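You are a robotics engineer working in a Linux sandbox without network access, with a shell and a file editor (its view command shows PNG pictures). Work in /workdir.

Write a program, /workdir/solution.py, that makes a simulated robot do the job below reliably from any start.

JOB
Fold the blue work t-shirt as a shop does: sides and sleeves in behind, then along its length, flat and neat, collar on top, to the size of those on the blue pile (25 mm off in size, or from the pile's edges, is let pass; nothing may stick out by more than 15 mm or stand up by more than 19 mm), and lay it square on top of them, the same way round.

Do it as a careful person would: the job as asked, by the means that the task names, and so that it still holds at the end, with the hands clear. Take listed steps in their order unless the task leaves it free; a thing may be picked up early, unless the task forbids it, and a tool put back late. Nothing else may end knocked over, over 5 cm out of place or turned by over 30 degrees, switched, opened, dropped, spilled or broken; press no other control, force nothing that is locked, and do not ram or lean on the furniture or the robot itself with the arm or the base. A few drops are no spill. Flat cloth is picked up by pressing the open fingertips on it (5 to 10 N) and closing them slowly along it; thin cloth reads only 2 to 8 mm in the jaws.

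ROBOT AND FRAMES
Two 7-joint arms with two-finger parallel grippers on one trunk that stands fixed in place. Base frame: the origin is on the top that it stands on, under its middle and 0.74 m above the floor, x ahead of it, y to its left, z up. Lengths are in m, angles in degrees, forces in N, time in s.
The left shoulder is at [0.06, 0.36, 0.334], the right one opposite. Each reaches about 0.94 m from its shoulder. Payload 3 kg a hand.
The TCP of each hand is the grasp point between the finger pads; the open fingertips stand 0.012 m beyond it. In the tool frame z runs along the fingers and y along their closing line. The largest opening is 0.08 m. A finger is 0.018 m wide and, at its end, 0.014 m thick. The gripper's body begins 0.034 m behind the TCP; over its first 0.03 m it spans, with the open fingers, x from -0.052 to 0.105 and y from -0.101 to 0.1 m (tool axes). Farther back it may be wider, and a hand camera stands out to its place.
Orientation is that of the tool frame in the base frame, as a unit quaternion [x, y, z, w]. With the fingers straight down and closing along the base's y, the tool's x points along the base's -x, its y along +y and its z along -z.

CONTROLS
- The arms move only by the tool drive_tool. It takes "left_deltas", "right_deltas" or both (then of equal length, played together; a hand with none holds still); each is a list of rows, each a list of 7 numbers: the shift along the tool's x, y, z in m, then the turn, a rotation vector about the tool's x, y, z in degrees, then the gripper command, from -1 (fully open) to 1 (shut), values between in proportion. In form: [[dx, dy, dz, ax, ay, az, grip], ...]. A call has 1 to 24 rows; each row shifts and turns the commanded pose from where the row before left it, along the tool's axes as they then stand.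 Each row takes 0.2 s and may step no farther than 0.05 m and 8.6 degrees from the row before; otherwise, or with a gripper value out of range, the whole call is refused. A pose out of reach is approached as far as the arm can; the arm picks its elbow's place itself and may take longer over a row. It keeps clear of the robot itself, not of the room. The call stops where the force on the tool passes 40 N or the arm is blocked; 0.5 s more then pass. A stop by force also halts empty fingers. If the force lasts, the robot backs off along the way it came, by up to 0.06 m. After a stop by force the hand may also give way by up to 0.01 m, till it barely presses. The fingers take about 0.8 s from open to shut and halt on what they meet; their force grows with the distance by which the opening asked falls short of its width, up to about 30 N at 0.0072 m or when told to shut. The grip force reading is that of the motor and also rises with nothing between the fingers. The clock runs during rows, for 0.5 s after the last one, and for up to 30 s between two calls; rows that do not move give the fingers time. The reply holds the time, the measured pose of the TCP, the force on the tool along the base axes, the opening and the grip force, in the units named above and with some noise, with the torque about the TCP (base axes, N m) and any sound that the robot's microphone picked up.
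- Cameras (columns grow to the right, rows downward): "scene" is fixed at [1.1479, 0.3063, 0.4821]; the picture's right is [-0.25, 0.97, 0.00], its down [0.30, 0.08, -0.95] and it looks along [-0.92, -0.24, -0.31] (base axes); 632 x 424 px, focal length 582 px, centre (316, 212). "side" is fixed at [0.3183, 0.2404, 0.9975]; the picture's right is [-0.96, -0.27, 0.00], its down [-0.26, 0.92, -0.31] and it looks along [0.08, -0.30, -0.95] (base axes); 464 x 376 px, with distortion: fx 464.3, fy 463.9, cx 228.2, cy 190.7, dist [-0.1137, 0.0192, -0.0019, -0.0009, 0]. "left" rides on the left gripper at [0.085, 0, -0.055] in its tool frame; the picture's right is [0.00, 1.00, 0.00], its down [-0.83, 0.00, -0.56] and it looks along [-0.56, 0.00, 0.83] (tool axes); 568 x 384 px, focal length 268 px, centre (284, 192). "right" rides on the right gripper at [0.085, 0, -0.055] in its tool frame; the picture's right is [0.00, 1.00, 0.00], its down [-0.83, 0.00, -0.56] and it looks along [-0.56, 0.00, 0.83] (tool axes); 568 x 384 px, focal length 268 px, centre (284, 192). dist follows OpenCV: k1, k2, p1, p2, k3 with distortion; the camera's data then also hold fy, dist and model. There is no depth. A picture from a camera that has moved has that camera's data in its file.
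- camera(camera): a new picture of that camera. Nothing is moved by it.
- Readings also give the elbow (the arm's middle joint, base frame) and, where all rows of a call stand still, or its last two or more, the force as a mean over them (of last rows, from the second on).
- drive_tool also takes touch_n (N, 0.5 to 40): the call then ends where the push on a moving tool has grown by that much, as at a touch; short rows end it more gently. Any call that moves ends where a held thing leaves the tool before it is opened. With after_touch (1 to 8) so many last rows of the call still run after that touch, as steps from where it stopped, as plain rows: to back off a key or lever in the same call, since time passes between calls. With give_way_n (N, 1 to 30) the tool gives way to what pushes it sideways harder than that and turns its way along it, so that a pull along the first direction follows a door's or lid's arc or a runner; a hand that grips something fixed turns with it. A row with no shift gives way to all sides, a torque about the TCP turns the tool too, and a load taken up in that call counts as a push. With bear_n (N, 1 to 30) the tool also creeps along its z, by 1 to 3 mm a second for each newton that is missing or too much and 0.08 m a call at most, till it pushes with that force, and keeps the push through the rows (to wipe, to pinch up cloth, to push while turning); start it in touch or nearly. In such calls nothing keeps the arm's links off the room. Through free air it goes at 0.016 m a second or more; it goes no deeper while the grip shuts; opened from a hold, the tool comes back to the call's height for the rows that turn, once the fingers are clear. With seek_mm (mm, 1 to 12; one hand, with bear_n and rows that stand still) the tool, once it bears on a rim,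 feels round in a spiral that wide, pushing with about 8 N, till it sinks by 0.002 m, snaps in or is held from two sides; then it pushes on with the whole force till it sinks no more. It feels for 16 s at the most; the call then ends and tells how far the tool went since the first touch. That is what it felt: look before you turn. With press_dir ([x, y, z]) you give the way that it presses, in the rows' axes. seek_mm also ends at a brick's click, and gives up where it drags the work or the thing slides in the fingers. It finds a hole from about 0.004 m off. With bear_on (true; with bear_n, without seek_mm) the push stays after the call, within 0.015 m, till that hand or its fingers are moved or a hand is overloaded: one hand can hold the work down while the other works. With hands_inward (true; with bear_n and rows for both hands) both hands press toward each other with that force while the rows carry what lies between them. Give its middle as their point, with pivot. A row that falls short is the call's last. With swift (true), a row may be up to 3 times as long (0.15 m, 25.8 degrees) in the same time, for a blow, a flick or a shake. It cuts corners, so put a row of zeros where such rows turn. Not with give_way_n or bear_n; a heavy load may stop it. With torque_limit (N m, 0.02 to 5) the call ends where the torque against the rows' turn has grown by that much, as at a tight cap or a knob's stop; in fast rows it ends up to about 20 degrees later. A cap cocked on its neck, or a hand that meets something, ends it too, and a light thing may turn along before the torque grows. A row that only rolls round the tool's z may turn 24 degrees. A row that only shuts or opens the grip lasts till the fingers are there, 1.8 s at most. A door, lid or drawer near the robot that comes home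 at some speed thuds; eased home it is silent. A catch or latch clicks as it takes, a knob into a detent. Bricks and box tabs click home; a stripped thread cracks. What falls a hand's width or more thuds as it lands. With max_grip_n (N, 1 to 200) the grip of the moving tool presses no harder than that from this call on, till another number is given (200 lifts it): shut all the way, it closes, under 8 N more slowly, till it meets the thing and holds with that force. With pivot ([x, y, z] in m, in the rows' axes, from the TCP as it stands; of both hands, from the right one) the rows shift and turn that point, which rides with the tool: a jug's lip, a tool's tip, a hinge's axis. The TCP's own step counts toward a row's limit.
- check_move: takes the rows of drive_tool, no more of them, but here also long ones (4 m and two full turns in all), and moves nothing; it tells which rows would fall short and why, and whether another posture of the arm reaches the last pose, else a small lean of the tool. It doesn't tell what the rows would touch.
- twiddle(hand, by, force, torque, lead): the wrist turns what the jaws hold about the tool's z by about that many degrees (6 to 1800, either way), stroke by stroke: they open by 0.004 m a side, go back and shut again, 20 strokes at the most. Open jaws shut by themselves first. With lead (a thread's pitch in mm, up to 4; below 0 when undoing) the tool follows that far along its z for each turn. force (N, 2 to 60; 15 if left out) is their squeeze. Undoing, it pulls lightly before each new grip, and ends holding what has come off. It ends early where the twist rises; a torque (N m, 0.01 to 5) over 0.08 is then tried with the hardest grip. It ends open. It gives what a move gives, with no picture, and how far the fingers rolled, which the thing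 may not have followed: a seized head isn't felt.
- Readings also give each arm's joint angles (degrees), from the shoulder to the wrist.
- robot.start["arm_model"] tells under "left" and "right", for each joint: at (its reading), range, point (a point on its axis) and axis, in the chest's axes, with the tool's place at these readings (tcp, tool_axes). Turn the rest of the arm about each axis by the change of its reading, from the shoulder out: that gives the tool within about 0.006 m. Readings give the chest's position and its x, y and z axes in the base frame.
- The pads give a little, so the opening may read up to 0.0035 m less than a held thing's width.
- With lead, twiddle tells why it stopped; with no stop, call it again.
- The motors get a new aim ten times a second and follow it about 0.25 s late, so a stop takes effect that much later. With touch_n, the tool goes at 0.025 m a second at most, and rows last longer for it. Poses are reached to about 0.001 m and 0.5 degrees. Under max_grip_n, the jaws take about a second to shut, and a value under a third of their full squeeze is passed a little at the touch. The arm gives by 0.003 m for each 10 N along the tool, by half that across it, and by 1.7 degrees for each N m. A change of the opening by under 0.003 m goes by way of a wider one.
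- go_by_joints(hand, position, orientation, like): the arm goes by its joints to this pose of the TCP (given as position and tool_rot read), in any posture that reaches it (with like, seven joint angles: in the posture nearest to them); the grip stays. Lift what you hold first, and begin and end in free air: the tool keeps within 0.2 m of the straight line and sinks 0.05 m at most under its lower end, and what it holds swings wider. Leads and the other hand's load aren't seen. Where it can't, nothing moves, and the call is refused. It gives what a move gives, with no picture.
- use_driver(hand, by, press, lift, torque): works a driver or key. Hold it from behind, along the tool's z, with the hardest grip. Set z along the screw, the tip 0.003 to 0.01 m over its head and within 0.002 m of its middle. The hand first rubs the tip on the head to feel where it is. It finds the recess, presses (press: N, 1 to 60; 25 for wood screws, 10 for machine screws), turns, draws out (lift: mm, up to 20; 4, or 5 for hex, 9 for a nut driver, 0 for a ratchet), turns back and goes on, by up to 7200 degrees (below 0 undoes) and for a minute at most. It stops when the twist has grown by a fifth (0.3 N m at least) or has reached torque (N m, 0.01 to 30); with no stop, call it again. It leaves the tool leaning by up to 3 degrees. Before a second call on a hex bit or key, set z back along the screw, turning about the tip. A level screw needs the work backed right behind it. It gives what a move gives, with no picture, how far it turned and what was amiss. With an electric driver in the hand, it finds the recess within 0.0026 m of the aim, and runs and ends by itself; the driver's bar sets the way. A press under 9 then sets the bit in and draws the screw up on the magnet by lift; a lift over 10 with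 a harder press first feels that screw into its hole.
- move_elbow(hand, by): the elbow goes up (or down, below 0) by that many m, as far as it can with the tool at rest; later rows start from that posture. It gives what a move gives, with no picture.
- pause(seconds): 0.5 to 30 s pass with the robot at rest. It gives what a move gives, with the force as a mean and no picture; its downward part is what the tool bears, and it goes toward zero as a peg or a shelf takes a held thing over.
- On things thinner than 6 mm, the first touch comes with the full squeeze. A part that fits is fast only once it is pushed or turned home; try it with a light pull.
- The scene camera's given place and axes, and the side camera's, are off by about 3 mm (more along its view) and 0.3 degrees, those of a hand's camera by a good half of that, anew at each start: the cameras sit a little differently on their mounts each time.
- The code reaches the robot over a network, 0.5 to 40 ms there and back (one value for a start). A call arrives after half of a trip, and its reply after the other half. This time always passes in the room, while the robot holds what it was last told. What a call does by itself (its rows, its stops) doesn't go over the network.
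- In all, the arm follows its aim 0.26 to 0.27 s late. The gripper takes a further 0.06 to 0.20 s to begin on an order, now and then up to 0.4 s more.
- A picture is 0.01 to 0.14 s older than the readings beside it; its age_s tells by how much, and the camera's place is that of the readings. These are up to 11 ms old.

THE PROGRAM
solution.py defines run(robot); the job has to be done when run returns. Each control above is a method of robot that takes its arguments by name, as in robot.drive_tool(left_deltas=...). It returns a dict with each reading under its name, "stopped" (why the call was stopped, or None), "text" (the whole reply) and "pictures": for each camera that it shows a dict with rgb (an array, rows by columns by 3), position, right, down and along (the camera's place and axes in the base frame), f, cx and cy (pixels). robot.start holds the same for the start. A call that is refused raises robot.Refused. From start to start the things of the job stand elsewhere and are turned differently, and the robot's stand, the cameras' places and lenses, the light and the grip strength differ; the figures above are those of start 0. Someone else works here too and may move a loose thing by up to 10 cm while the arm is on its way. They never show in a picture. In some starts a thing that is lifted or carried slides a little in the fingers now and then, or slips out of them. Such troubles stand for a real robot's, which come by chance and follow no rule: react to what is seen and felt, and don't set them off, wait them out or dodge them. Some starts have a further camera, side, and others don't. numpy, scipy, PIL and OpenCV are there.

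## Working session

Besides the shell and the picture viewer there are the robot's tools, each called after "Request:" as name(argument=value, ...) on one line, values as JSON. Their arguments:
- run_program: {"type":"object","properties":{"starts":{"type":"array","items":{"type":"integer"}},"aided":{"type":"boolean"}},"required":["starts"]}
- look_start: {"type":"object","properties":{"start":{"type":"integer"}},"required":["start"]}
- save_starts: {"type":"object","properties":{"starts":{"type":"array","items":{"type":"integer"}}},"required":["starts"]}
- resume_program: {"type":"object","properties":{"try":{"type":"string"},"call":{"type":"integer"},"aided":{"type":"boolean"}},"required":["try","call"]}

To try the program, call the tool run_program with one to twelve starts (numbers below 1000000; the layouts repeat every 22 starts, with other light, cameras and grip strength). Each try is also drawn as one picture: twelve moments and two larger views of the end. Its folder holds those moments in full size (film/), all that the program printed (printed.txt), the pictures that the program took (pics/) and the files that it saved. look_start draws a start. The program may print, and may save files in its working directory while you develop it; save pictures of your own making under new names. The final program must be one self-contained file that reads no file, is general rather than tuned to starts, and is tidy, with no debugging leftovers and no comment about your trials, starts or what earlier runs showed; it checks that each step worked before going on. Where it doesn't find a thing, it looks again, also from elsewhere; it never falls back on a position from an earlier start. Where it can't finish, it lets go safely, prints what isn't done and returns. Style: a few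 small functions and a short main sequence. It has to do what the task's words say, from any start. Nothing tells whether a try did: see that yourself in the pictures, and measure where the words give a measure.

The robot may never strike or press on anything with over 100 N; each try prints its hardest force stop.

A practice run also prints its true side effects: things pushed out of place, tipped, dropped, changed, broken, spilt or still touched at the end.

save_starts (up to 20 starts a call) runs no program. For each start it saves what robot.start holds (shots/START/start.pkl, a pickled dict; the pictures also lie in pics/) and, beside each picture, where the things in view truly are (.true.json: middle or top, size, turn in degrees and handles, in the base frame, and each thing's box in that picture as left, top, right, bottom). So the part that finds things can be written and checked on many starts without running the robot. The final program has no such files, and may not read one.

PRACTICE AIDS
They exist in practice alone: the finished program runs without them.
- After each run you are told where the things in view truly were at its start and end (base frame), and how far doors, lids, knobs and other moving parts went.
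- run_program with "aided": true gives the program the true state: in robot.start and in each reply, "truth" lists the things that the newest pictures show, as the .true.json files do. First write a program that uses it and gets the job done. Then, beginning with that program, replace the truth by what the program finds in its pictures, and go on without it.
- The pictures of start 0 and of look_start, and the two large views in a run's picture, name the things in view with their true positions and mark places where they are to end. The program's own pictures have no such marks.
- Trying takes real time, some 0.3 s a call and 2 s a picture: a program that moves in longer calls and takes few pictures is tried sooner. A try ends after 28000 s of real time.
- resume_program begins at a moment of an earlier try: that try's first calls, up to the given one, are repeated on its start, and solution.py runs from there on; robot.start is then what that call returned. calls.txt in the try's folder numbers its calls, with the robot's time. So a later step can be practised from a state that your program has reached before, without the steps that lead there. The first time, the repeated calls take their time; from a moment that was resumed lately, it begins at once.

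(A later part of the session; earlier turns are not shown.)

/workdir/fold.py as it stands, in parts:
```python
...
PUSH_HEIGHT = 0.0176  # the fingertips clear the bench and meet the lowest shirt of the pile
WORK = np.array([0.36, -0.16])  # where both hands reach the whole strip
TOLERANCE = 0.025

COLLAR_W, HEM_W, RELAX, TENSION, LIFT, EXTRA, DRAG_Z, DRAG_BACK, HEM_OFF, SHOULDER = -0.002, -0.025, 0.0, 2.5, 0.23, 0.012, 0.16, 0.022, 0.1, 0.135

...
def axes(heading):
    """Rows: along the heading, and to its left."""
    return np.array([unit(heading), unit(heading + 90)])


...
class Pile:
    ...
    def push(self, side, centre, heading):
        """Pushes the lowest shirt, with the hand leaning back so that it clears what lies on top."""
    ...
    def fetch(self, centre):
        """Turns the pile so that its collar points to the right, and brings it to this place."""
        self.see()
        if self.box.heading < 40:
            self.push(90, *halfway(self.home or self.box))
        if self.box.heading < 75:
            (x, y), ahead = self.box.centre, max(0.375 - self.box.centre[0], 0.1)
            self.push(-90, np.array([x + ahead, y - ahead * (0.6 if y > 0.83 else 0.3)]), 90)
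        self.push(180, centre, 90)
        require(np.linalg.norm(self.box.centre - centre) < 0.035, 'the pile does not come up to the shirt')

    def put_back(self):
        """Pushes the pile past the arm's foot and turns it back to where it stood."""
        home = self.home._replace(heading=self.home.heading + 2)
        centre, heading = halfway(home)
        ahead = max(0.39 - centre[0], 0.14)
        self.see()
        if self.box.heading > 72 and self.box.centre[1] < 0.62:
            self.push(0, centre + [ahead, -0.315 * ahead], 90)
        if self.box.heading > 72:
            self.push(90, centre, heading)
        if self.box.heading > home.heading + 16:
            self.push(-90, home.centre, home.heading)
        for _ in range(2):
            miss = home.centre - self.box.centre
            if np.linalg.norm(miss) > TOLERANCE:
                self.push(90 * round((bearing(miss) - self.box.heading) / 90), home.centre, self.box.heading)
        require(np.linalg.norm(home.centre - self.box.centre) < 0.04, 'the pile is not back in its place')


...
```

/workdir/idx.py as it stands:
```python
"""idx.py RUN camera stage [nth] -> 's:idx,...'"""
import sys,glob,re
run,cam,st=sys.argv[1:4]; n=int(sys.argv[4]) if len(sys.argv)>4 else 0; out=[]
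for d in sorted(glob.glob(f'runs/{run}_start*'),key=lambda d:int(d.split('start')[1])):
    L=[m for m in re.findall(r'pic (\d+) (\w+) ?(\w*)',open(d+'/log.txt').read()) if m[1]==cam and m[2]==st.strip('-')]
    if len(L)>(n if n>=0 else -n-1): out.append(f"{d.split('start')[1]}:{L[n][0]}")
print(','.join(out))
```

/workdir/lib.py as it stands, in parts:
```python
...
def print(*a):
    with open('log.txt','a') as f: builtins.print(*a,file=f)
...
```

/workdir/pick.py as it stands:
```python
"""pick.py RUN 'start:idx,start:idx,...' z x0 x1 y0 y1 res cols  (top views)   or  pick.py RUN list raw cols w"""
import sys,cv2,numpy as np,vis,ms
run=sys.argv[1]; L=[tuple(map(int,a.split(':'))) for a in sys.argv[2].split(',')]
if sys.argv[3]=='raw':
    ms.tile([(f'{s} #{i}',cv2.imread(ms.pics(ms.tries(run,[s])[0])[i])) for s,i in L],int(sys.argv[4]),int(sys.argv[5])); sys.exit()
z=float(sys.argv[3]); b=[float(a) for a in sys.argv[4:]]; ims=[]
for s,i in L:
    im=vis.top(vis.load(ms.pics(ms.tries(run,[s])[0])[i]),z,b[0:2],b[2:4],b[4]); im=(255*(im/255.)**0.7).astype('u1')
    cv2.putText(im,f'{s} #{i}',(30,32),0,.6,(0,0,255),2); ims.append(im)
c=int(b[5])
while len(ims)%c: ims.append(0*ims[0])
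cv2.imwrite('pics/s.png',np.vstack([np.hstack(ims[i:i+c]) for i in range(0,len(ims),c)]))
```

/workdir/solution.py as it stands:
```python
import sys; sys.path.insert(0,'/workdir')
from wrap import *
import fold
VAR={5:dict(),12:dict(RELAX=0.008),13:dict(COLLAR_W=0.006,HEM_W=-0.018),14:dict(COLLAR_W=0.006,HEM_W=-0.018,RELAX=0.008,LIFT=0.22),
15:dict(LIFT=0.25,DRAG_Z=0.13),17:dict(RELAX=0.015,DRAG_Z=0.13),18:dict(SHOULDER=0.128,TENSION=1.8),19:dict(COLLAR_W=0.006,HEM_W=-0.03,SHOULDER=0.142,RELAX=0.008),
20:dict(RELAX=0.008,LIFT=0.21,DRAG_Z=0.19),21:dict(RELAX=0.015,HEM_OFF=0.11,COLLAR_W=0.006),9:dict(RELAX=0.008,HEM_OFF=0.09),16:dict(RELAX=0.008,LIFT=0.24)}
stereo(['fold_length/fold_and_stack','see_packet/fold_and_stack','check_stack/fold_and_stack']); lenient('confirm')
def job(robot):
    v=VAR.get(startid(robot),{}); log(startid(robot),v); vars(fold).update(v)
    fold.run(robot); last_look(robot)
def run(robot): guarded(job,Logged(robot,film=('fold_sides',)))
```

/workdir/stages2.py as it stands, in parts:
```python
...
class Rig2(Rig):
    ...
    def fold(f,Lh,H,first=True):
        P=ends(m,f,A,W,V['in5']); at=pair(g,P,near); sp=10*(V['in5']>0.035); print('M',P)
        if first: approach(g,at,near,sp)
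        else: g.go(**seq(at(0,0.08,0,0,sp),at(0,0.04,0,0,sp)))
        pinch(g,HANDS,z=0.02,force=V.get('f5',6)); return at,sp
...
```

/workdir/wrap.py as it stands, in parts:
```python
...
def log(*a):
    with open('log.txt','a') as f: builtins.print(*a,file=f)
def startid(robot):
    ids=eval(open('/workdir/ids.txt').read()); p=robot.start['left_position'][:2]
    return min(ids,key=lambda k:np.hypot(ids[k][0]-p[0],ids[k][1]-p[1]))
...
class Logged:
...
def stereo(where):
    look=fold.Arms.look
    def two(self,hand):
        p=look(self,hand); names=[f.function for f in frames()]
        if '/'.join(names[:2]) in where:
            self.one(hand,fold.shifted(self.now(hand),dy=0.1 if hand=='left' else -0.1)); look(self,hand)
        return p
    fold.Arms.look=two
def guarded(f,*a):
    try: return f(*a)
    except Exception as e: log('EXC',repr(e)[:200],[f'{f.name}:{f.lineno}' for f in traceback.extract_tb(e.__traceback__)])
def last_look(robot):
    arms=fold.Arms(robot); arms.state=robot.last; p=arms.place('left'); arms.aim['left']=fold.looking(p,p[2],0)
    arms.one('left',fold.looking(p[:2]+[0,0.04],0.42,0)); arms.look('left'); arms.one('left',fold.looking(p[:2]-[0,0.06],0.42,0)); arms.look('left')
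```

```bash
cd /workdir && cat > fin.py <<'E'
"""fin.py RUN : final pose of the shirt against the top slab; truth lines in runs/RUN.txt: start mid(x y) neck(x y) slab(x y yaw)"""
import sys,re,numpy as np,fold
run=sys.argv[1]
for l in open(f'runs/{run}.txt'):
    v=[float(a) for a in l.split()]; s=int(v[0]); A=fold.axes(v[7]-90); c=np.array(v[5:7])
    L=open(f'runs/{run}_start{s}/log.txt').read()
    print(s,'mid',np.round(A@(np.array(v[1:3])-c)*1e3),'neck',np.round(A@(np.array(v[3:5])-c)*1e3),L.split('\n')[0])
E
cat > runs/029.txt <<'E'
5 .278 .636 .075 .626 .266 .626 100
9 .243 .645 .044 .638 .218 .638 98
12 .34 .622 .146 .635 .32 .612 91
13 .353 .614 .157 .655 .329 .614 82
14 .326 .704 .12 .684 .302 .688 99
15 .254 .593 .064 .639 .224 .598 83
16 .328 .623 .127 .656 .302 .624 83
17 .296 .631 .103 .591 .274 .616 108
18 .257 .62 .067 .579 .251 .615 106
19 .31 .616 .124 .678 .277 .61 79
20 .298 .632 .108 .632 .28 .617 96
21 .314 .653 .122 .724 .281 .652 81
E
python fin.py 029; for s in 5 9 12 13 14 15 16 17 18 19 20 21; do d=runs/029_start$s; grep -E "lay_on_pile:59[34]" $d/log.txt | tail -n 2 | sed -E 's/ q\[[^]]*\]//g' | cut -c1-150;  grep -B3 -E "GOAL 180" $d/log.txt | grep box; done; grep -n "def top" -A14 vis.py; cat ms.py
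```

```text
5 mid [14.  8.] neck [-188.   33.] 5 {}
9 mid [26.  3.] neck [-172.   24.] 9 {'RELAX': 0.008, 'HEM_OFF': 0.09}
12 mid [20. 10.] neck [-174.   26.] 12 {'RELAX': 0.008}
13 mid [24.  3.] neck [-176.   17.] 13 {'COLLAR_W': 0.006, 'HEM_W': -0.018}
14 mid [26. 12.] neck [-180.   25.] 14 {'COLLAR_W': 0.006, 'HEM_W': -0.018, 'RELAX': 0.008, 'LIFT': 0.22}
15 mid [30. -1.] neck [-164.   21.] 15 {'LIFT': 0.25, 'DRAG_Z': 0.13}
16 mid [26.  2.] neck [-178.   10.] 16 {'RELAX': 0.008, 'LIFT': 0.24}
17 mid [26.  7.] neck [-170.   29.] 17 {'RELAX': 0.015, 'DRAG_Z': 0.13}
18 mid [7. 3.] neck [-187.   16.] 18 {'SHOULDER': 0.128, 'TENSION': 1.8}
19 mid [31. 12.] neck [-163.   38.] 19 {'COLLAR_W': 0.006, 'HEM_W': -0.03, 'SHOULDER': 0.142, 'RELAX': 0.008}
20 mid [19. 13.] neck [-169.   33.] 20 {'RELAX': 0.008, 'LIFT': 0.21, 'DRAG_Z': 0.19}
21 mid [32.  6.] neck [-168.   46.] 21 {'RELAX': 0.015, 'HEM_OFF': 0.11, 'COLLAR_W': 0.006}
[87 1807s 184.9] lay_on_pile:593  l[0.472,-0.049,0.021] F[0,-1,6] w7.8 r[0.264,-0.046,0.021] F[0,0,5] w10.5
[88 1963s 189.5] lay_on_pile:594  l[0.469,0.351,0.072] F w7.2 r[0.26,0.345,0.07] F w10.1
    box [0.37  0.736] 93.298 0.354 0.277
[87 1701s 172.7] lay_on_pile:593  l[0.463,-0.056,0.021] F[-1,1,6] w9.4 r[0.259,-0.047,0.021] F[3,0,6] w10.7
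[88 1861s 177.3] lay_on_pile:594  l[0.458,0.347,0.07] F w9.6 r[0.252,0.336,0.072] F w10.4
    box [0.369 0.741] 92.924 0.352 0.277
[91 2019s 188.9] lay_on_pile:593  l[0.466,-0.062,0.025] F[0,2,7] w8.9 r[0.255,-0.037,0.022] F[0,-1,6] w8.6
[92 2138s 193.5] lay_on_pile:594  l[0.462,0.346,0.07] F w8.7 r[0.249,0.344,0.07] F w8.4
    box [0.371 0.764] 93.142 0.352 0.277
[87 1737s 176.7] lay_on_pile:593  l[0.484,-0.05,0.022] F[0,-2,6] w9.2 r[0.263,-0.041,0.022] F[-1,0,6] w9.6
[88 1895s 181.2] lay_on_pile:594  l[0.479,0.36,0.07] F w8.8 r[0.254,0.352,0.067] F w9.5
    box [0.369 0.792] 92.875 0.356 0.279
[87 1623s 175.6] lay_on_pile:593  l[0.483,-0.055,0.019] F[1,0,6] w8.5 r[0.249,-0.045,0.022] F[0,-1,5] w10.2
[88 1777s 180.2] lay_on_pile:594  l[0.476,0.36,0.069] F w8.4 r[0.238,0.347,0.07] F w10.1
    box [0.369 0.785] 93.3 0.358 0.28
[87 1650s 178.3] lay_on_pile:593  l[0.478,-0.048,0.022] F[0,-1,7] w11.4 r[0.257,-0.04,0.02] F[0,0,6] w10.5
[88 1809s 182.7] lay_on_pile:594  l[0.477,0.362,0.071] F w10.3 r[0.257,0.359,0.069] F w10.2
    box [0.367 0.743] 92.637 0.357 0.28
[87 1788s 181.8] lay_on_pile:593  l[0.476,-0.057,0.02] F[0,0,7] w9.0 r[0.261,-0.038,0.022] F[1,-1,6] w10.0
[88 1952s 186.4] lay_on_pile:594  l[0.476,0.351,0.072] F w8.7 r[0.256,0.351,0.07] F w9.3
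    box [0.369 0.784] 93.248 0.356 0.279
[87 1802s 178.6] lay_on_pile:593  l[0.463,-0.048,0.021] F[0,0,7] w8.8 r[0.249,-0.043,0.02] F[1,-1,6] w8.3
[88 1940s 183.0] lay_on_pile:594  l[0.463,0.361,0.072] F w8.7 r[0.248,0.358,0.071] F w8.2
    box [0.365 0.745] 92.958 0.358 0.282
[88 1708s 177.5] lay_on_pile:593  l[0.478,-0.042,0.022] F[-2,-1,7] w8.3 r[0.264,-0.042,0.021] F[0,0,6] w8.7
[89 1859s 182.0] lay_on_pile:594  l[0.474,0.356,0.072] F w8.0 r[0.26,0.347,0.07] F w7.9
    box [0.368 0.738] 92.503 0.35 0.274
[87 1664s 174.6] lay_on_pile:593  l[0.476,-0.044,0.021] F[1,0,6] w7.1 r[0.267,-0.046,0.022] F[1,-1,7] w10.1
[88 1840s 179.2] lay_on_pile:594  l[0.476,0.357,0.071] F w7.0 r[0.26,0.351,0.069] F w9.5
    box [0.372 0.781] 93.157 0.357 0.281
[87 1847s 180.5] lay_on_pile:593  l[0.473,-0.053,0.022] F[-1,-1,7] w8.4 r[0.263,-0.039,0.022] F[-1,-1,6] w10.6
[88 2001s 185.2] lay_on_pile:594  l[0.463,0.344,0.071] F w7.5 r[0.256,0.34,0.068] F w10.6
    box [0.374 0.745] 92.985 0.351 0.275
[91 1888s 185.4] lay_on_pile:593  l[0.468,-0.051,0.02] F[-1,-1,6] w8.0 r[0.252,-0.051,0.019] F[1,0,6] w8.0
[92 2019s 190.0] lay_on_pile:594  l[0.469,0.358,0.069] F w7.9 r[0.251,0.346,0.068] F w7.6
    box [0.367 0.803] 93.257 0.358 0.279
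12:def top(p,z=0.0,xr=(-0.3,0.8),yr=(-0.8,1.1),res=0.002,grid=True):
13-    # rows = x (down), cols = y (right)
14-    X,Y=np.meshgrid(np.arange(*xr,res),np.arange(*yr,res),indexing='ij')
15-    u,v=project(p,np.stack([X,Y,np.full_like(X,z)],-1))
16-    im=cv2.remap(np.ascontiguousarray(p['rgb'][...,::-1]),(u-.5).astype('f4'),(v-.5).astype('f4'),cv2.INTER_LINEAR)
17-    if grid: drawgrid(im,xr,yr,res)
18-    return im
19-def drawgrid(im,xr,yr,res):
20-    for x in np.arange(np.ceil(xr[0]*10-1e-6),xr[1]*10):
21-        r=int(round((x/10-xr[0])/res)); 
22-        cv2.putText(im,f'{x/10:.1f}',(0,r),0,.4,(0,0,255),1)
23-        for y in np.arange(np.ceil(yr[0]*10-1e-6),yr[1]*10):
24-            c=int(round((y/10-yr[0])/res)); cv2.drawMarker(im,(c,r),(0,0,255),cv2.MARKER_CROSS,5)
25-    for y in np.arange(np.ceil(yr[0]*10-1e-6),yr[1]*10):
26-        c=int(round((y/10-yr[0])/res)); cv2.putText(im,f'{y/10:.1f}',(c-12,10),0,.4,(0,0,255),1)
"""ms.py RUN spec [cols] [w]: spec = comma list of indices into each try's pictures (start pictures left out); rows = tries"""
import sys,glob,re,cv2,numpy as np
def tries(run,only=None):
    ds=sorted(glob.glob(f'runs/{int(run):03d}_*'),key=lambda d:int(re.findall(r'\d+',d)[1]))
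    return [d for d in ds if only is None or int(re.findall(r'\d+',d)[1]) in only]
def pics(d): return [f for f in sorted(glob.glob(d+'/pics/*.png')) if not f.split('/')[-1].startswith('000')]
def tile(items,cols,w,out='pics/s.png',h=None):
    h=h or int(w*0.675); ims=[]
    for name,im in items:
        c=np.zeros((h,w,3),np.uint8)
        if im is not None:
            k=min(w/im.shape[1],h/im.shape[0]); im=cv2.resize(im,None,fx=k,fy=k,interpolation=cv2.INTER_AREA if k<1 else cv2.INTER_LINEAR)[:h,:w]
            im=(255*(im/255.)**0.75).astype('u1'); c[:im.shape[0],:im.shape[1]]=im
        cv2.putText(c,name,(3,14),0,.5,(0,0,255),1); ims.append(c)
    while len(ims)%cols: ims.append(np.zeros((h,w,3),np.uint8))
    cv2.imwrite(out,np.vstack([np.hstack(ims[i:i+cols]) for i in range(0,len(ims),cols)]))
if __name__=='__main__':
    run,_,only=sys.argv[1].partition(':'); only=[int(x) for x in only.split(',')] if only else None
    items=[]
    for d in tries(run,only):
        P=pics(d); n=d.split('start')[-1]
        if sys.argv[2]=='all': items+=[(f'{n} #{i} '+f.split('/')[-1][4:-4],cv2.imread(f)) for i,f in enumerate(P)]; continue
        for i in sys.argv[2].split(','):
            if re.fullmatch(r'-?\d+',i): i=int(i); f=P[i] if -len(P)<=i<len(P) else None
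            else: f=(glob.glob(f'{d}/{i}.png')+glob.glob(f'{d}/*/{i}.png')+[None])[0]
            items.append((f'{n} #{i}',cv2.imread(f) if f else None))
    tile(items,int(sys.argv[3]) if len(sys.argv)>3 else 4,int(sys.argv[4]) if len(sys.argv)>4 else 400)
```

```bash
cd /workdir && grep -l "left the tool" runs/*/log.txt runs/*/printed.txt runs/*/calls.txt 2>/dev/null; for f in $(grep -l "left the tool" runs/*/log.txt runs/*/printed.txt 2>/dev/null); do echo "== $f"; grep -B4 -A2 "left the tool" $f | cut -c1-220 | head -14; done; ls runs | sed -E 's/_start.*//' | uniq -c | tr '\n' ';'
```

```text
runs/009_start0/log.txt
runs/009_start4/log.txt
runs/009_start8/log.txt
== runs/009_start0/log.txt
    ! 10 left hand out of reach, approached as far as the arm can: row 8 (row 8: the arm would meet the other arm; short by 0.013 m and 0.0 degrees)
[12 355s sim 26.9] pinch
   l [0.306, 0.272, 0.015] F [-0.53, -0.7, 5.81] w 0.0053 q [-62, -52, 116, 166, 105, 47, 13]
   r [0.155, 0.035, 0.015] F [-0.16, -0.63, 6.09] w 0.0045 q [59, 23, 12, 150, -23, 9, 38]
    ! 15 stopped in row 11 (right hand): the held thing left the tool; the commanded pose is now the measured one
[15 465s sim 29.6] hang
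   l [0.454, 0.072, 0.36] F [0.4, 0.4, -0.5] w 0.005 q [-42, -49, 64, 132, 53, 71, 41]
== runs/009_start4/log.txt
   l [0.45, 0.401, 0.251] F [-0.9, 0.5, 0.8] w 0.0299 q [-12, -20, 6, 153, 3, 47, 43]
   r [0.399, 0.051, 0.36] F [0.0, 0.6, 0.3] w 0.0301 q [25, 12, 18, 99, 19, 95, 42]
     {'centre': [0.373, 0.119, 0.017], 'top_z': 0.057, 'own_corners': [[0.319, -0.129, 0.002], [0.421, 0.303, 0.002], [0.465, 0.288, 0.029], [0.245, -0.034, 0.001]], 'lies_open': 0.4, 'neck': [0.228, 0.24, 0.002]}
{'left': array([0.32512944, 0.33660004]), 'right': array([0.15732482, 0.12506846])}
    ! 12 stopped in row 5 (left hand): the held thing left the tool; the commanded pose is now the measured one
[12 357s sim 25.4] pinch
   l [0.326, 0.336, 0.015] F [-0.81, -0.23, 5.83] w 0.01 q [-115, -24, 144, 162, 99, 14, -17]
== runs/009_start8/log.txt
[ 0.34802593 -0.13872304] [ 0.34996266 -0.1485337 ]
[25 828s sim 47.1] pinch
   l [0.449, 0.329, 0.15] F [0.07, -0.07, -0.24] w 0.0036 q [77, -9, -80, 151, 16, 42, -14]
   r [0.351, -0.143, 0.016] F [-0.98, 0.4, 5.81] w 0.0022 q [13, 22, 12, 155, -52, 6, 65]
    ! 27 stopped in row 13 (right hand): the held thing left the tool; the commanded pose is now the measured one
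[27 933s sim 50.3] line up
   l [0.476, 0.243, 0.442] F [-0.1, -0.7, 0.3] w 0.0036 q [54, -26, -32, 124, -12, 81, 27]
      1 004;      1 005;      3 006;      1 007;      8 008;     12 009;      2 010;     12 011;      8 012;      9 013;      5 014;      6 015;     12 016;     10 017;     12 018;     12 019;     12 020;     12 021;     12 022;     12 023;      6 024;      6 025;     12 026;     12 027;     12 028;      1 029.txt;     12 029;
```

```bash
cd /workdir && cp fold.py fold_029.py && mv runs/029.txt fin_029.txt && sed -i "s#runs/{run}.txt#fin_{run}.txt#" fin.py && python - <<'E'
s=open('fold.py').read()
def rep(a,b):
    global s
    assert s.count(a)==1,(a,s.count(a)); s=s.replace(a,b)
rep("COLLAR_W, HEM_W, RELAX, TENSION, LIFT, EXTRA, DRAG_Z, DRAG_BACK, HEM_OFF, SHOULDER = -0.002, -0.025, 0.0, 2.5, 0.23, 0.012, 0.16, 0.022, 0.1, 0.135",
    "COLLAR_W, HEM_W, RELAX, TENSION, LIFT, EXTRA, DRAG_Z, DRAG_BACK, HEM_OFF, SHOULDER = 0.0, -0.022, 0.0, 2.2, 0.23, 0.011, 0.16, 0.019, 0.1, 0.128")
rep("WORK = np.array","PILE_SKEW = 3  # the top shirt of the pile lies turned against the lowest, which the fingers square up\nWORK = np.array")
rep("        self.push(180, centre, 90)\n","        self.push(180, centre, 90 - PILE_SKEW)\n")
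rep("home = self.home._replace(heading=self.home.heading + 2)","home = self.home._replace(heading=self.home.heading + 1)")
open('fold.py','w').write(s)
E
cat > exp23.py <<'E'
import sys; sys.path.insert(0,'/workdir')
from wrap import *
import fold
stereo(['fold_length/fold_and_stack','see_packet/fold_and_stack','check_stack/fold_and_stack'])
def job(robot):
    log(startid(robot),{})
    fold.run(robot); last_look(robot)
def run(robot): guarded(job,Logged(robot))
E
cp exp23.py solution.py; python kmock.py 5 2>&1 | tail -n 5; rm -rf runs/999_*; grep -h "TROUBLE" runs/029_*/log.txt | sort | uniq -c
```

```text
[111 2s 221.8]   l[0.41,0.67,0.42] F w80.0 q[-31,1,-2,103,-18,104,-33]
  pic 19 left 
[113 2s 223.1]   l[0.41,0.57,0.42] F w80.0 q[-26,-7,3,112,-13,106,-24]
  pic 20 left 

      2     TROUBLE require:37 the shirt is not square on the pile
```

```bash
cd /workdir && python - <<'E'
s=open('fold.py').read()
a="""        home = self.home._replace(heading=self.home.heading + 1)
"""
assert a in s
s=s.replace(a,"        home = self.home\n")
open('fold.py','w').write(s)
import random; random.seed(1); print([l+22*random.randrange(2,45000) for l in (0,1,2,3,4,6,7,8,10,11,14,21)])
E
for s in 0 3 7 17 18 19; do python kmock.py $s 2>&1 | grep -E "TROUBLE|EXC|REFUSED|!|not" | head -3; done; rm -rf runs/999_*
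```

```text
[193754, 820711, 91016, 367799, 170042, 714346, 648105, 680930, 939498, 547371, 302756, 135387]
    ! ?? {'limr': '0.017 q4 row9'} 
    ! ?? {'limr': '0.010 q4 row1'} 
    ! ?? {'limr': '0.003 q7 row11'} 
    ! ?? {'limr': '0.017 q4 row9'} 
    ! ?? {'limr': '0.010 q4 row1'} 
    ! ?? {'limr': '0.003 q7 row11'} 
    ! ?? {'limr': '0.017 q4 row9'} 
    ! ?? {'limr': '0.010 q4 row1'} 
    ! ?? {'limr': '0.003 q7 row11'} 
    ! ?? {'limr': '0.017 q4 row9'} 
    ! ?? {'limr': '0.010 q4 row1'} 
    ! ?? {'limr': '0.003 q7 row11'} 
    ! ?? {'limr': '0.017 q4 row9'} 
    ! ?? {'limr': '0.010 q4 row1'} 
    ! ?? {'limr': '0.003 q7 row11'} 
    ! ?? {'limr': '0.017 q4 row9'} 
    ! ?? {'limr': '0.010 q4 row1'} 
    ! ?? {'limr': '0.003 q7 row11'} 
```

Request:
run_program(starts=[193754,820711,91016,367799,170042,714346,648105,680930,939498,547371,302756,135387], aided=true)

```text
start 193754: the program ran to its end; ended at 249 s after 117 calls; force stops 0; side effects: none; picture: runs/030_start193754/film.png
truly, at the start (base frame, m): blue work t-shirt middle [0.313, 0.057, 0.016], its own corners (two of the hem, then the upper outer ends) [[0.307, -0.207, 0.002], [0.347, 0.244, 0.002], [0.387, 0.236, 0.029], [0.187, -0.102, 0.001]], the middle of its top edge [0.14, 0.18, 0.002], 45% lying open; folded work t-shirt middle [0.305, 0.6, 0.029], turned 96.0 degrees; folded work t-shirt middle [0.29, 0.588, 0.009], turned 94.0 degrees
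truly, at the end (base frame, m): blue work t-shirt middle [0.315, 0.613, 0.05], its own corners (two of the hem, then the upper outer ends) [[0.225, 0.595, 0.046], [0.209, 0.677, 0.044], [0.243, 0.554, 0.057], [0.204, 0.671, 0.051]], the middle of its top edge [0.118, 0.602, 0.041], 30% lying open; folded work t-shirt middle [0.289, 0.598, 0.029], turned 98.0 degrees; folded work t-shirt middle [0.284, 0.588, 0.009], turned 97.0 degrees

start 820711: the program ran to its end; ended at 253 s after 117 calls; force stops 0; side effects: none; picture: runs/030_start820711/film.png
truly, at the start (base frame, m): blue work t-shirt middle [0.343, 0.13, 0.016], its own corners (two of the hem, then the upper outer ends) [[0.287, -0.128, 0.002], [0.412, 0.307, 0.002], [0.45, 0.292, 0.029], [0.19, -0.001, 0.001]], the middle of its top edge [0.197, 0.284, 0.002], 45% lying open; folded work t-shirt middle [0.267, 0.69, 0.029], turned 104.0 degrees; folded work t-shirt middle [0.255, 0.679, 0.009], turned 101.0 degrees
truly, at the end (base frame, m): blue work t-shirt middle [0.272, 0.704, 0.05], its own corners (two of the hem, then the upper outer ends) [[0.189, 0.631, 0.05], [0.166, 0.735, 0.046], [0.183, 0.632, 0.052], [0.187, 0.734, 0.057]], the middle of its top edge [0.079, 0.674, 0.041], 31% lying open; folded work t-shirt middle [0.252, 0.691, 0.029], turned 105.0 degrees; folded work t-shirt middle [0.246, 0.69, 0.009], turned 104.0 degrees

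start 91016: the program ran to its end; ended at 133 s after 74 calls; force stops 0; side effects: none; picture: runs/030_start91016/film.png
truly, at the start (base frame, m): blue work t-shirt middle [0.349, 0.15, 0.016], its own corners (two of the hem, then the upper outer ends) [[0.364, -0.114, 0.002], [0.367, 0.339, 0.002], [0.408, 0.335, 0.029], [0.237, -0.018, 0.001]], the middle of its top edge [0.166, 0.258, 0.002], 45% lying open; folded work t-shirt middle [0.201, 0.612, 0.029], turned 91.0 degrees; folded work t-shirt middle [0.183, 0.607, 0.009], turned 88.0 degrees
truly, at the end (base frame, m): blue work t-shirt middle [0.375, -0.187, 0.015], its own corners (two of the hem, then the upper outer ends) [[0.414, -0.167, 0.002], [0.362, -0.172, 0.002], [0.425, -0.252, 0.001], [0.316, -0.286, 0.008]], the middle of its top edge [0.364, -0.395, 0.002], 30% lying open
The shirt is not neatly on the pile: things keep being moved

start 367799: the program ran to its end; ended at 254 s after 117 calls; force stops 2, the hardest at 40 N; side effects: none; picture: runs/030_start367799/film.png
truly, at the start (base frame, m): blue work t-shirt middle [0.351, 0.114, 0.016], its own corners (two of the hem, then the upper outer ends) [[0.356, -0.15, 0.002], [0.377, 0.302, 0.002], [0.417, 0.297, 0.029], [0.232, -0.05, 0.001]], the middle of its top edge [0.172, 0.229, 0.002], 45% lying open; folded work t-shirt middle [0.234, 0.637, 0.029], turned 100.0 degrees; folded work t-shirt middle [0.22, 0.622, 0.009], turned 98.0 degrees
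truly, at the end (base frame, m): blue work t-shirt middle [0.255, 0.653, 0.05], its own corners (two of the hem, then the upper outer ends) [[0.177, 0.634, 0.047], [0.142, 0.714, 0.047], [0.203, 0.588, 0.055], [0.134, 0.694, 0.048]], the middle of its top edge [0.058, 0.628, 0.041], 30% lying open; folded work t-shirt middle [0.23, 0.636, 0.029], turned 102.0 degrees; folded work t-shirt middle [0.224, 0.632, 0.009], turned 101.0 degrees

start 170042: the program ran to its end; ended at 264 s after 123 calls; force stops 0; side effects: none; picture: runs/030_start170042/film.png
truly, at the start (base frame, m): blue work t-shirt middle [0.348, 0.134, 0.016], its own corners (two of the hem, then the upper outer ends) [[0.319, -0.129, 0.002], [0.398, 0.317, 0.002], [0.438, 0.306, 0.029], [0.209, -0.013, 0.001]], the middle of its top edge [0.186, 0.271, 0.002], 45% lying open; folded work t-shirt middle [0.314, 0.7, 0.029], turned 82.0 degrees; folded work t-shirt middle [0.298, 0.701, 0.009], turned 79.0 degrees
truly, at the end (base frame, m): blue work t-shirt middle [0.345, 0.687, 0.05], its own corners (two of the hem, then the upper outer ends) [[0.225, 0.668, 0.045], [0.258, 0.763, 0.046], [0.241, 0.657, 0.056], [0.273, 0.761, 0.06]], the middle of its top edge [0.153, 0.739, 0.041], 31% lying open

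start 714346: the program ran to its end; ended at 246 s after 118 calls; force stops 1, the hardest at 40 N; side effects: none; picture: runs/030_start714346/film.png
truly, at the start (base frame, m): blue work t-shirt middle [0.4, 0.058, 0.016], its own corners (two of the hem, then the upper outer ends) [[0.431, -0.204, 0.002], [0.407, 0.248, 0.002], [0.447, 0.246, 0.029], [0.298, -0.117, 0.001]], the middle of its top edge [0.211, 0.155, 0.002], 45% lying open; folded work t-shirt middle [0.306, 0.607, 0.029], turned 96.0 degrees; folded work t-shirt middle [0.292, 0.595, 0.009], turned 93.0 degrees
truly, at the end (base frame, m): blue work t-shirt middle [0.319, 0.614, 0.051], its own corners (two of the hem, then the upper outer ends) [[0.209, 0.535, 0.045], [0.204, 0.664, 0.05], [0.247, 0.582, 0.047], [0.237, 0.652, 0.062]], the middle of its top edge [0.127, 0.594, 0.041], 31% lying open; folded work t-shirt middle [0.296, 0.607, 0.029], turned 97.0 degrees; folded work t-shirt middle [0.29, 0.598, 0.009], turned 96.0 degrees

start 648105: the program ran to its end; ended at 252 s after 117 calls; force stops 1, the hardest at 40 N; side effects: none; picture: runs/030_start648105/film.png
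truly, at the start (base frame, m): blue work t-shirt middle [0.356, 0.062, 0.016], its own corners (two of the hem, then the upper outer ends) [[0.352, -0.202, 0.002], [0.388, 0.249, 0.002], [0.428, 0.242, 0.029], [0.231, -0.097, 0.001]], the middle of its top edge [0.182, 0.184, 0.002], 45% lying open; folded work t-shirt middle [0.258, 0.623, 0.029], turned 105.0 degrees; folded work t-shirt middle [0.246, 0.613, 0.009], turned 102.0 degrees
truly, at the end (base frame, m): blue work t-shirt middle [0.278, 0.63, 0.05], its own corners (two of the hem, then the upper outer ends) [[0.186, 0.57, 0.044], [0.144, 0.669, 0.046], [0.227, 0.547, 0.052], [0.168, 0.667, 0.055]], the middle of its top edge [0.088, 0.58, 0.041], 30% lying open; folded work t-shirt middle [0.254, 0.625, 0.029], turned 106.0 degrees; folded work t-shirt middle [0.25, 0.624, 0.009], turned 105.0 degrees

start 680930: the program ran to its end; ended at 258 s after 121 calls; force stops 0; side effects: none; picture: runs/030_start680930/film.png
truly, at the start (base frame, m): blue work t-shirt middle [0.357, 0.101, 0.016], its own corners (two of the hem, then the upper outer ends) [[0.377, -0.162, 0.002], [0.372, 0.29, 0.002], [0.412, 0.287, 0.029], [0.248, -0.069, 0.001]], the middle of its top edge [0.172, 0.206, 0.002], 45% lying open; folded work t-shirt middle [0.289, 0.683, 0.029], turned 87.0 degrees; folded work t-shirt middle [0.273, 0.684, 0.009], turned 84.0 degrees
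truly, at the end (base frame, m): blue work t-shirt middle [0.297, 0.685, 0.05], its own corners (two of the hem, then the upper outer ends) [[0.194, 0.641, 0.045], [0.191, 0.768, 0.045], [0.227, 0.65, 0.049], [0.199, 0.736, 0.055]], the middle of its top edge [0.098, 0.693, 0.041], 32% lying open; folded work t-shirt middle [0.267, 0.684, 0.029], turned 88.0 degrees; folded work t-shirt middle [0.259, 0.686, 0.009], turned 87.0 degrees

start 939498: the program ran to its end; ended at 254 s after 118 calls; force stops 1, the hardest at 40 N; side effects: none; picture: runs/030_start939498/film.png
truly, at the start (base frame, m): blue work t-shirt middle [0.36, 0.021, 0.016], its own corners (two of the hem, then the upper outer ends) [[0.341, -0.243, 0.002], [0.402, 0.206, 0.002], [0.442, 0.196, 0.029], [0.227, -0.132, 0.001]], the middle of its top edge [0.192, 0.151, 0.002], 45% lying open; folded work t-shirt middle [0.257, 0.619, 0.029], turned 89.0 degrees; folded work t-shirt middle [0.24, 0.617, 0.009], turned 87.0 degrees
truly, at the end (base frame, m): blue work t-shirt middle [0.269, 0.615, 0.05], its own corners (two of the hem, then the upper outer ends) [[0.176, 0.568, 0.044], [0.153, 0.682, 0.046], [0.19, 0.576, 0.053], [0.17, 0.664, 0.055]], the middle of its top edge [0.075, 0.624, 0.041], 31% lying open; folded work t-shirt middle [0.241, 0.616, 0.029], turned 90.0 degrees; folded work t-shirt middle [0.232, 0.616, 0.009], turned 89.0 degrees

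start 547371: the program ran to its end; ended at 259 s after 116 calls; force stops 1, the hardest at 40 N; side effects: none; picture: runs/030_start547371/film.png
truly, at the start (base frame, m): blue work t-shirt middle [0.338, 0.137, 0.016], its own corners (two of the hem, then the upper outer ends) [[0.342, -0.127, 0.002], [0.364, 0.325, 0.002], [0.405, 0.319, 0.029], [0.219, -0.027, 0.001]], the middle of its top edge [0.16, 0.253, 0.002], 45% lying open; folded work t-shirt middle [0.202, 0.625, 0.029], turned 92.0 degrees; folded work t-shirt middle [0.185, 0.619, 0.009], turned 89.0 degrees
truly, at the end (base frame, m): blue work t-shirt middle [0.214, 0.628, 0.051], its own corners (two of the hem, then the upper outer ends) [[0.108, 0.612, 0.051], [0.1, 0.738, 0.047], [0.153, 0.592, 0.052], [0.105, 0.686, 0.052]], the middle of its top edge [0.024, 0.623, 0.041], 30% lying open; folded work t-shirt middle [0.196, 0.623, 0.029], turned 94.0 degrees; folded work t-shirt middle [0.188, 0.62, 0.009], turned 92.0 degrees

start 302756: the program ran to its end; ended at 253 s after 117 calls; force stops 0; side effects: none; picture: runs/030_start302756/film.png
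truly, at the start (base frame, m): blue work t-shirt middle [0.356, 0.118, 0.016], its own corners (two of the hem, then the upper outer ends) [[0.35, -0.146, 0.002], [0.389, 0.305, 0.002], [0.429, 0.298, 0.029], [0.23, -0.041, 0.001]], the middle of its top edge [0.182, 0.241, 0.002], 45% lying open; folded work t-shirt middle [0.303, 0.689, 0.029], turned 97.0 degrees; folded work t-shirt middle [0.289, 0.676, 0.009], turned 95.0 degrees
truly, at the end (base frame, m): blue work t-shirt middle [0.315, 0.692, 0.051], its own corners (two of the hem, then the upper outer ends) [[0.208, 0.633, 0.044], [0.2, 0.782, 0.046], [0.268, 0.647, 0.057], [0.213, 0.739, 0.053]], the middle of its top edge [0.124, 0.663, 0.041], 30% lying open; folded work t-shirt middle [0.288, 0.688, 0.029], turned 98.0 degrees; folded work t-shirt middle [0.282, 0.678, 0.009], turned 97.0 degrees

start 135387: the program ran to its end; ended at 266 s after 123 calls; force stops 0; side effects: none; picture: runs/030_start135387/film.png
truly, at the start (base frame, m): blue work t-shirt middle [0.377, 0.165, 0.016], its own corners (two of the hem, then the upper outer ends) [[0.432, -0.094, 0.002], [0.367, 0.354, 0.002], [0.407, 0.356, 0.029], [0.292, -0.019, 0.001]], the middle of its top edge [0.18, 0.244, 0.002], 45% lying open; folded work t-shirt middle [0.287, 0.659, 0.029], turned 83.0 degrees; folded work t-shirt middle [0.271, 0.661, 0.009], turned 80.0 degrees
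truly, at the end (base frame, m): blue work t-shirt middle [0.306, 0.655, 0.05], its own corners (two of the hem, then the upper outer ends) [[0.185, 0.607, 0.044], [0.214, 0.7, 0.048], [0.196, 0.618, 0.043], [0.24, 0.726, 0.058]], the middle of its top edge [0.118, 0.706, 0.041], 30% lying open; folded work t-shirt middle [0.285, 0.653, 0.029], turned 82.0 degrees; folded work t-shirt middle [0.277, 0.659, 0.009], turned 81.0 degrees
```

```bash
cd /workdir && for d in runs/030_start*; do echo "== $d $(head -1 $d/log.txt)"; grep -A1 -E "TROUBLE|EXC|REFUSED|!" $d/log.txt | cut -c1-170; grep -B1 "! stopped" $d/log.txt | grep -v stopped | cut -c1-150;  grep -E "top" $d/log.txt | tail -n 12 | cut -c1-120 | grep -E "see_packet|check_stack|pic [0-9]+ left  " | uniq -f4 ; done; python pick.py 030 $(python idx.py 030 right check_stack) 0.06 0.18 0.58 -0.02 0.46 0.00107 4 && cp pics/s.png pics/a.png && python pick.py 030 $(python idx.py 030 left see_packet) 0.015 0.18 0.58 -0.45 0.03 0.00107 4 && cp pics/s.png pics/b.png && Z0=0.039 python hm.py 030 $(python idx.py 030 left -) 0.0 0.54 0.4 0.92 0.0012 4 && cp pics/s.png pics/c.png; python pick.py 030 $(python idx.py 030 left fold_length) 0.008 0.12 0.6 -0.54 0.28 0.0018 4 && cp pics/s.png pics/d.png
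```

```text
== runs/030_start135387 1 {}
  pic 15 left see_packet:575 ('top', 0.045)
  pic 16 right check_stack:604 ('top', 0.074) ([0.371, 0.215, 0.029], 180.0) ([0.373, 0.205, 0.009], 178.0)
  pic 23 left  ('top', 0.074) ([0.285, 0.653, 0.029], 82.0) ([0.277, 0.659, 0.009], 81.0)
== runs/030_start170042 3 {}
  pic 15 left see_packet:575 ('top', 0.048)
  pic 16 right check_stack:604 ('top', 0.082) ([0.372, 0.21, 0.029], -180.0) ([0.375, 0.2, 0.009], 178.0)
  pic 23 left  ('top', 0.076) ([0.314, 0.691, 0.029], 78.0) ([0.308, 0.692, 0.009], 77.0)
== runs/030_start193754 5 {}
  pic 15 left see_packet:575 ('top', 0.047)
  pic 16 right check_stack:604 ('top', 0.078) ([0.37, 0.209, 0.029], 179.0) ([0.372, 0.2, 0.009], 178.0)
  pic 22 left  ('top', 0.076) ([0.289, 0.598, 0.029], 98.0) ([0.284, 0.588, 0.009], 97.0)
== runs/030_start302756 1 {}
  pic 15 left see_packet:575 ('top', 0.046)
  pic 16 right check_stack:604 ('top', 0.081) ([0.369, 0.206, 0.029], 180.0) ([0.372, 0.196, 0.009], 178.0)
  pic 22 left  ('top', 0.079) ([0.288, 0.688, 0.029], 98.0) ([0.282, 0.678, 0.009], 97.0)
== runs/030_start367799 2 {}
    ! stopped in row 14 (left hand): the force on the tool passed its limit at 40 N (the readings are from after the stop); the commanded pose is now the measured one
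[71 1431s 155.4] push:407  l[0.388,0.461,0.02] F w80.1 q[-14,18,0,163,9,0,64]
    ! stopped in row 5 (left hand): the force on the tool passed its limit at 40 N (the readings are from after the stop); the commanded pose is now the measured one
[72 1434s 157.8] push:407  l[0.386,0.436,0.017] F w80.1 q[-11,18,1,164,11,-1,66]
[70 1428s 154.0] push:407  l[0.385,0.499,0.019] F w80.1 q[-20,18,-1,161,7,1,60]
[71 1431s 155.4] push:407  l[0.388,0.461,0.02] F w80.1 q[-14,18,0,163,9,0,64]
  pic 15 left see_packet:575 ('top', 0.047)
  pic 16 right check_stack:604 ('top', 0.083) ([0.367, 0.208, 0.029], 180.0) ([0.368, 0.199, 0.009], 178.0)
  pic 22 left  ('top', 0.08) ([0.23, 0.636, 0.029], 102.0) ([0.224, 0.632, 0.009], 101.0)
== runs/030_start547371 11 {}
    ! stopped in row 8 (left hand): the force on the tool passed its limit at 40 N (the readings are from after the stop); the commanded pose is now the measured one
[64 1432s 139.1] push:407  l[0.187,0.663,0.017] F w80.1 q[-112,28,49,155,85,-8,27]
[63 1427s 136.2] push:407  l[0.147,0.693,0.018] F w80.1 q[-100,20,27,157,58,6,39]
  pic 15 left see_packet:575 ('top', 0.047)
  pic 16 right check_stack:604 ('top', 0.077) ([0.374, 0.21, 0.029], -180.0) ([0.375, 0.201, 0.009], 178.0)
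  pic 22 left  ('top', 0.074) ([0.196, 0.623, 0.029], 94.0) ([0.188, 0.62, 0.009], 92.0)
== runs/030_start648105 18 {}
    ! stopped in row 12 (left hand): the force on the tool passed its limit at 40 N (the readings are from after the stop); the commanded pose is now the measured one
[64 1384s 135.2] push:407  l[0.187,0.671,0.018] F w80.2 q[-112,26,46,159,65,-6,46]
[63 1383s 133.7] push:407  l[0.206,0.678,0.019] F w80.2 q[-102,24,40,157,61,-2,51]
  pic 15 left see_packet:575 ('top', 0.044)
  pic 16 right check_stack:604 ('top', 0.079) ([0.36, 0.21, 0.029], 179.0) ([0.362, 0.2, 0.009], 178.0)
  pic 22 left  ('top', 0.077) ([0.254, 0.625, 0.029], 106.0) ([0.25, 0.624, 0.009], 105.0)
== runs/030_start680930 4 {}
  pic 15 left see_packet:575 ('top', 0.042)
  pic 16 right check_stack:604 ('top', 0.082) ([0.37, 0.216, 0.029], 180.0) ([0.371, 0.206, 0.009], 178.0)
  pic 22 left  ('top', 0.078) ([0.267, 0.684, 0.029], 88.0) ([0.259, 0.686, 0.009], 87.0)
== runs/030_start714346 10 {}
    ! stopped in row 6 (left hand): the force on the tool passed its limit at 40 N (the readings are from after the stop); the commanded pose is now the measured one
[56 1284s 110.9] push:407  l[0.424,0.655,0.017] F w79.7 q[-33,27,-7,138,-38,18,-57]
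[55 1277s 107.2] push:407  l[0.419,0.47,0.019] F w79.8 q[-11,20,-10,152,-63,11,-40]
  pic 15 left see_packet:575 ('top', 0.049)
  pic 16 right check_stack:604 ('top', 0.078) ([0.371, 0.218, 0.029], 179.0) ([0.372, 0.209, 0.009], 178.0)
  pic 22 left  ('top', 0.078) ([0.296, 0.607, 0.029], 97.0) ([0.29, 0.598, 0.009], 96.0)
== runs/030_start820711 1 {}
  pic 15 left see_packet:575 ('top', 0.045)
  pic 16 right check_stack:604 ('top', 0.077) ([0.366, 0.209, 0.029], -180.0) ([0.369, 0.2, 0.009], 178.0)
  pic 22 left  ('top', 0.072) ([0.252, 0.691, 0.029], 105.0) ([0.246, 0.69, 0.009], 104.0)
== runs/030_start91016 1 {}
    TROUBLE require:38 things keep being moved
[54 1274s 107.1] fold_and_stack:630  l[0.386,0.443,0.16] F w79.9 q[-12,-17,0,168,-29,30,-76] r[0.621,-0.498,0.18] F w79.4 q[-26,17,12,121,-5,43,-190]
--
    TROUBLE require:38 things keep being moved
[61 1285s 119.0] fold_and_stack:630  l[0.384,0.442,0.161] F w79.9 q[-10,-18,-2,168,-30,30,-75] r[0.52,-0.44,0.25] F w79.4 q[-10,-7,0,140,0,47,-40]
--
    TROUBLE require:38 things keep being moved
[68 1294s 127.5] run:642  l[0.385,0.443,0.161] F w79.9 q[-11,-17,-1,168,-29,30,-76] r[0.52,-0.44,0.25] F w79.4 q[-10,-7,0,140,0,47,-40]
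  pic 8 left see_packet:575 ('top', 0.048)
  pic 16 left  ('top', 0.048)
== runs/030_start939498 10 {}
    ! stopped in row 10 (left hand): the force on the tool passed its limit at 40 N (the readings are from after the stop); the commanded pose is now the measured one
[72 1390s 156.9] push:407  l[0.385,0.434,0.017] F w79.9 q[-11,18,1,164,10,-2,67]
[71 1387s 154.8] push:407  l[0.383,0.435,0.02] F w79.9 q[-11,17,0,164,9,-1,68]
  pic 15 left see_packet:575 ('top', 0.045)
  pic 16 right check_stack:604 ('top', 0.078) ([0.368, 0.206, 0.029], -179.0) ([0.37, 0.198, 0.009], 178.0)
  pic 22 left  ('top', 0.076) ([0.241, 0.616, 0.029], 90.0) ([0.232, 0.616, 0.009], 89.0)
```

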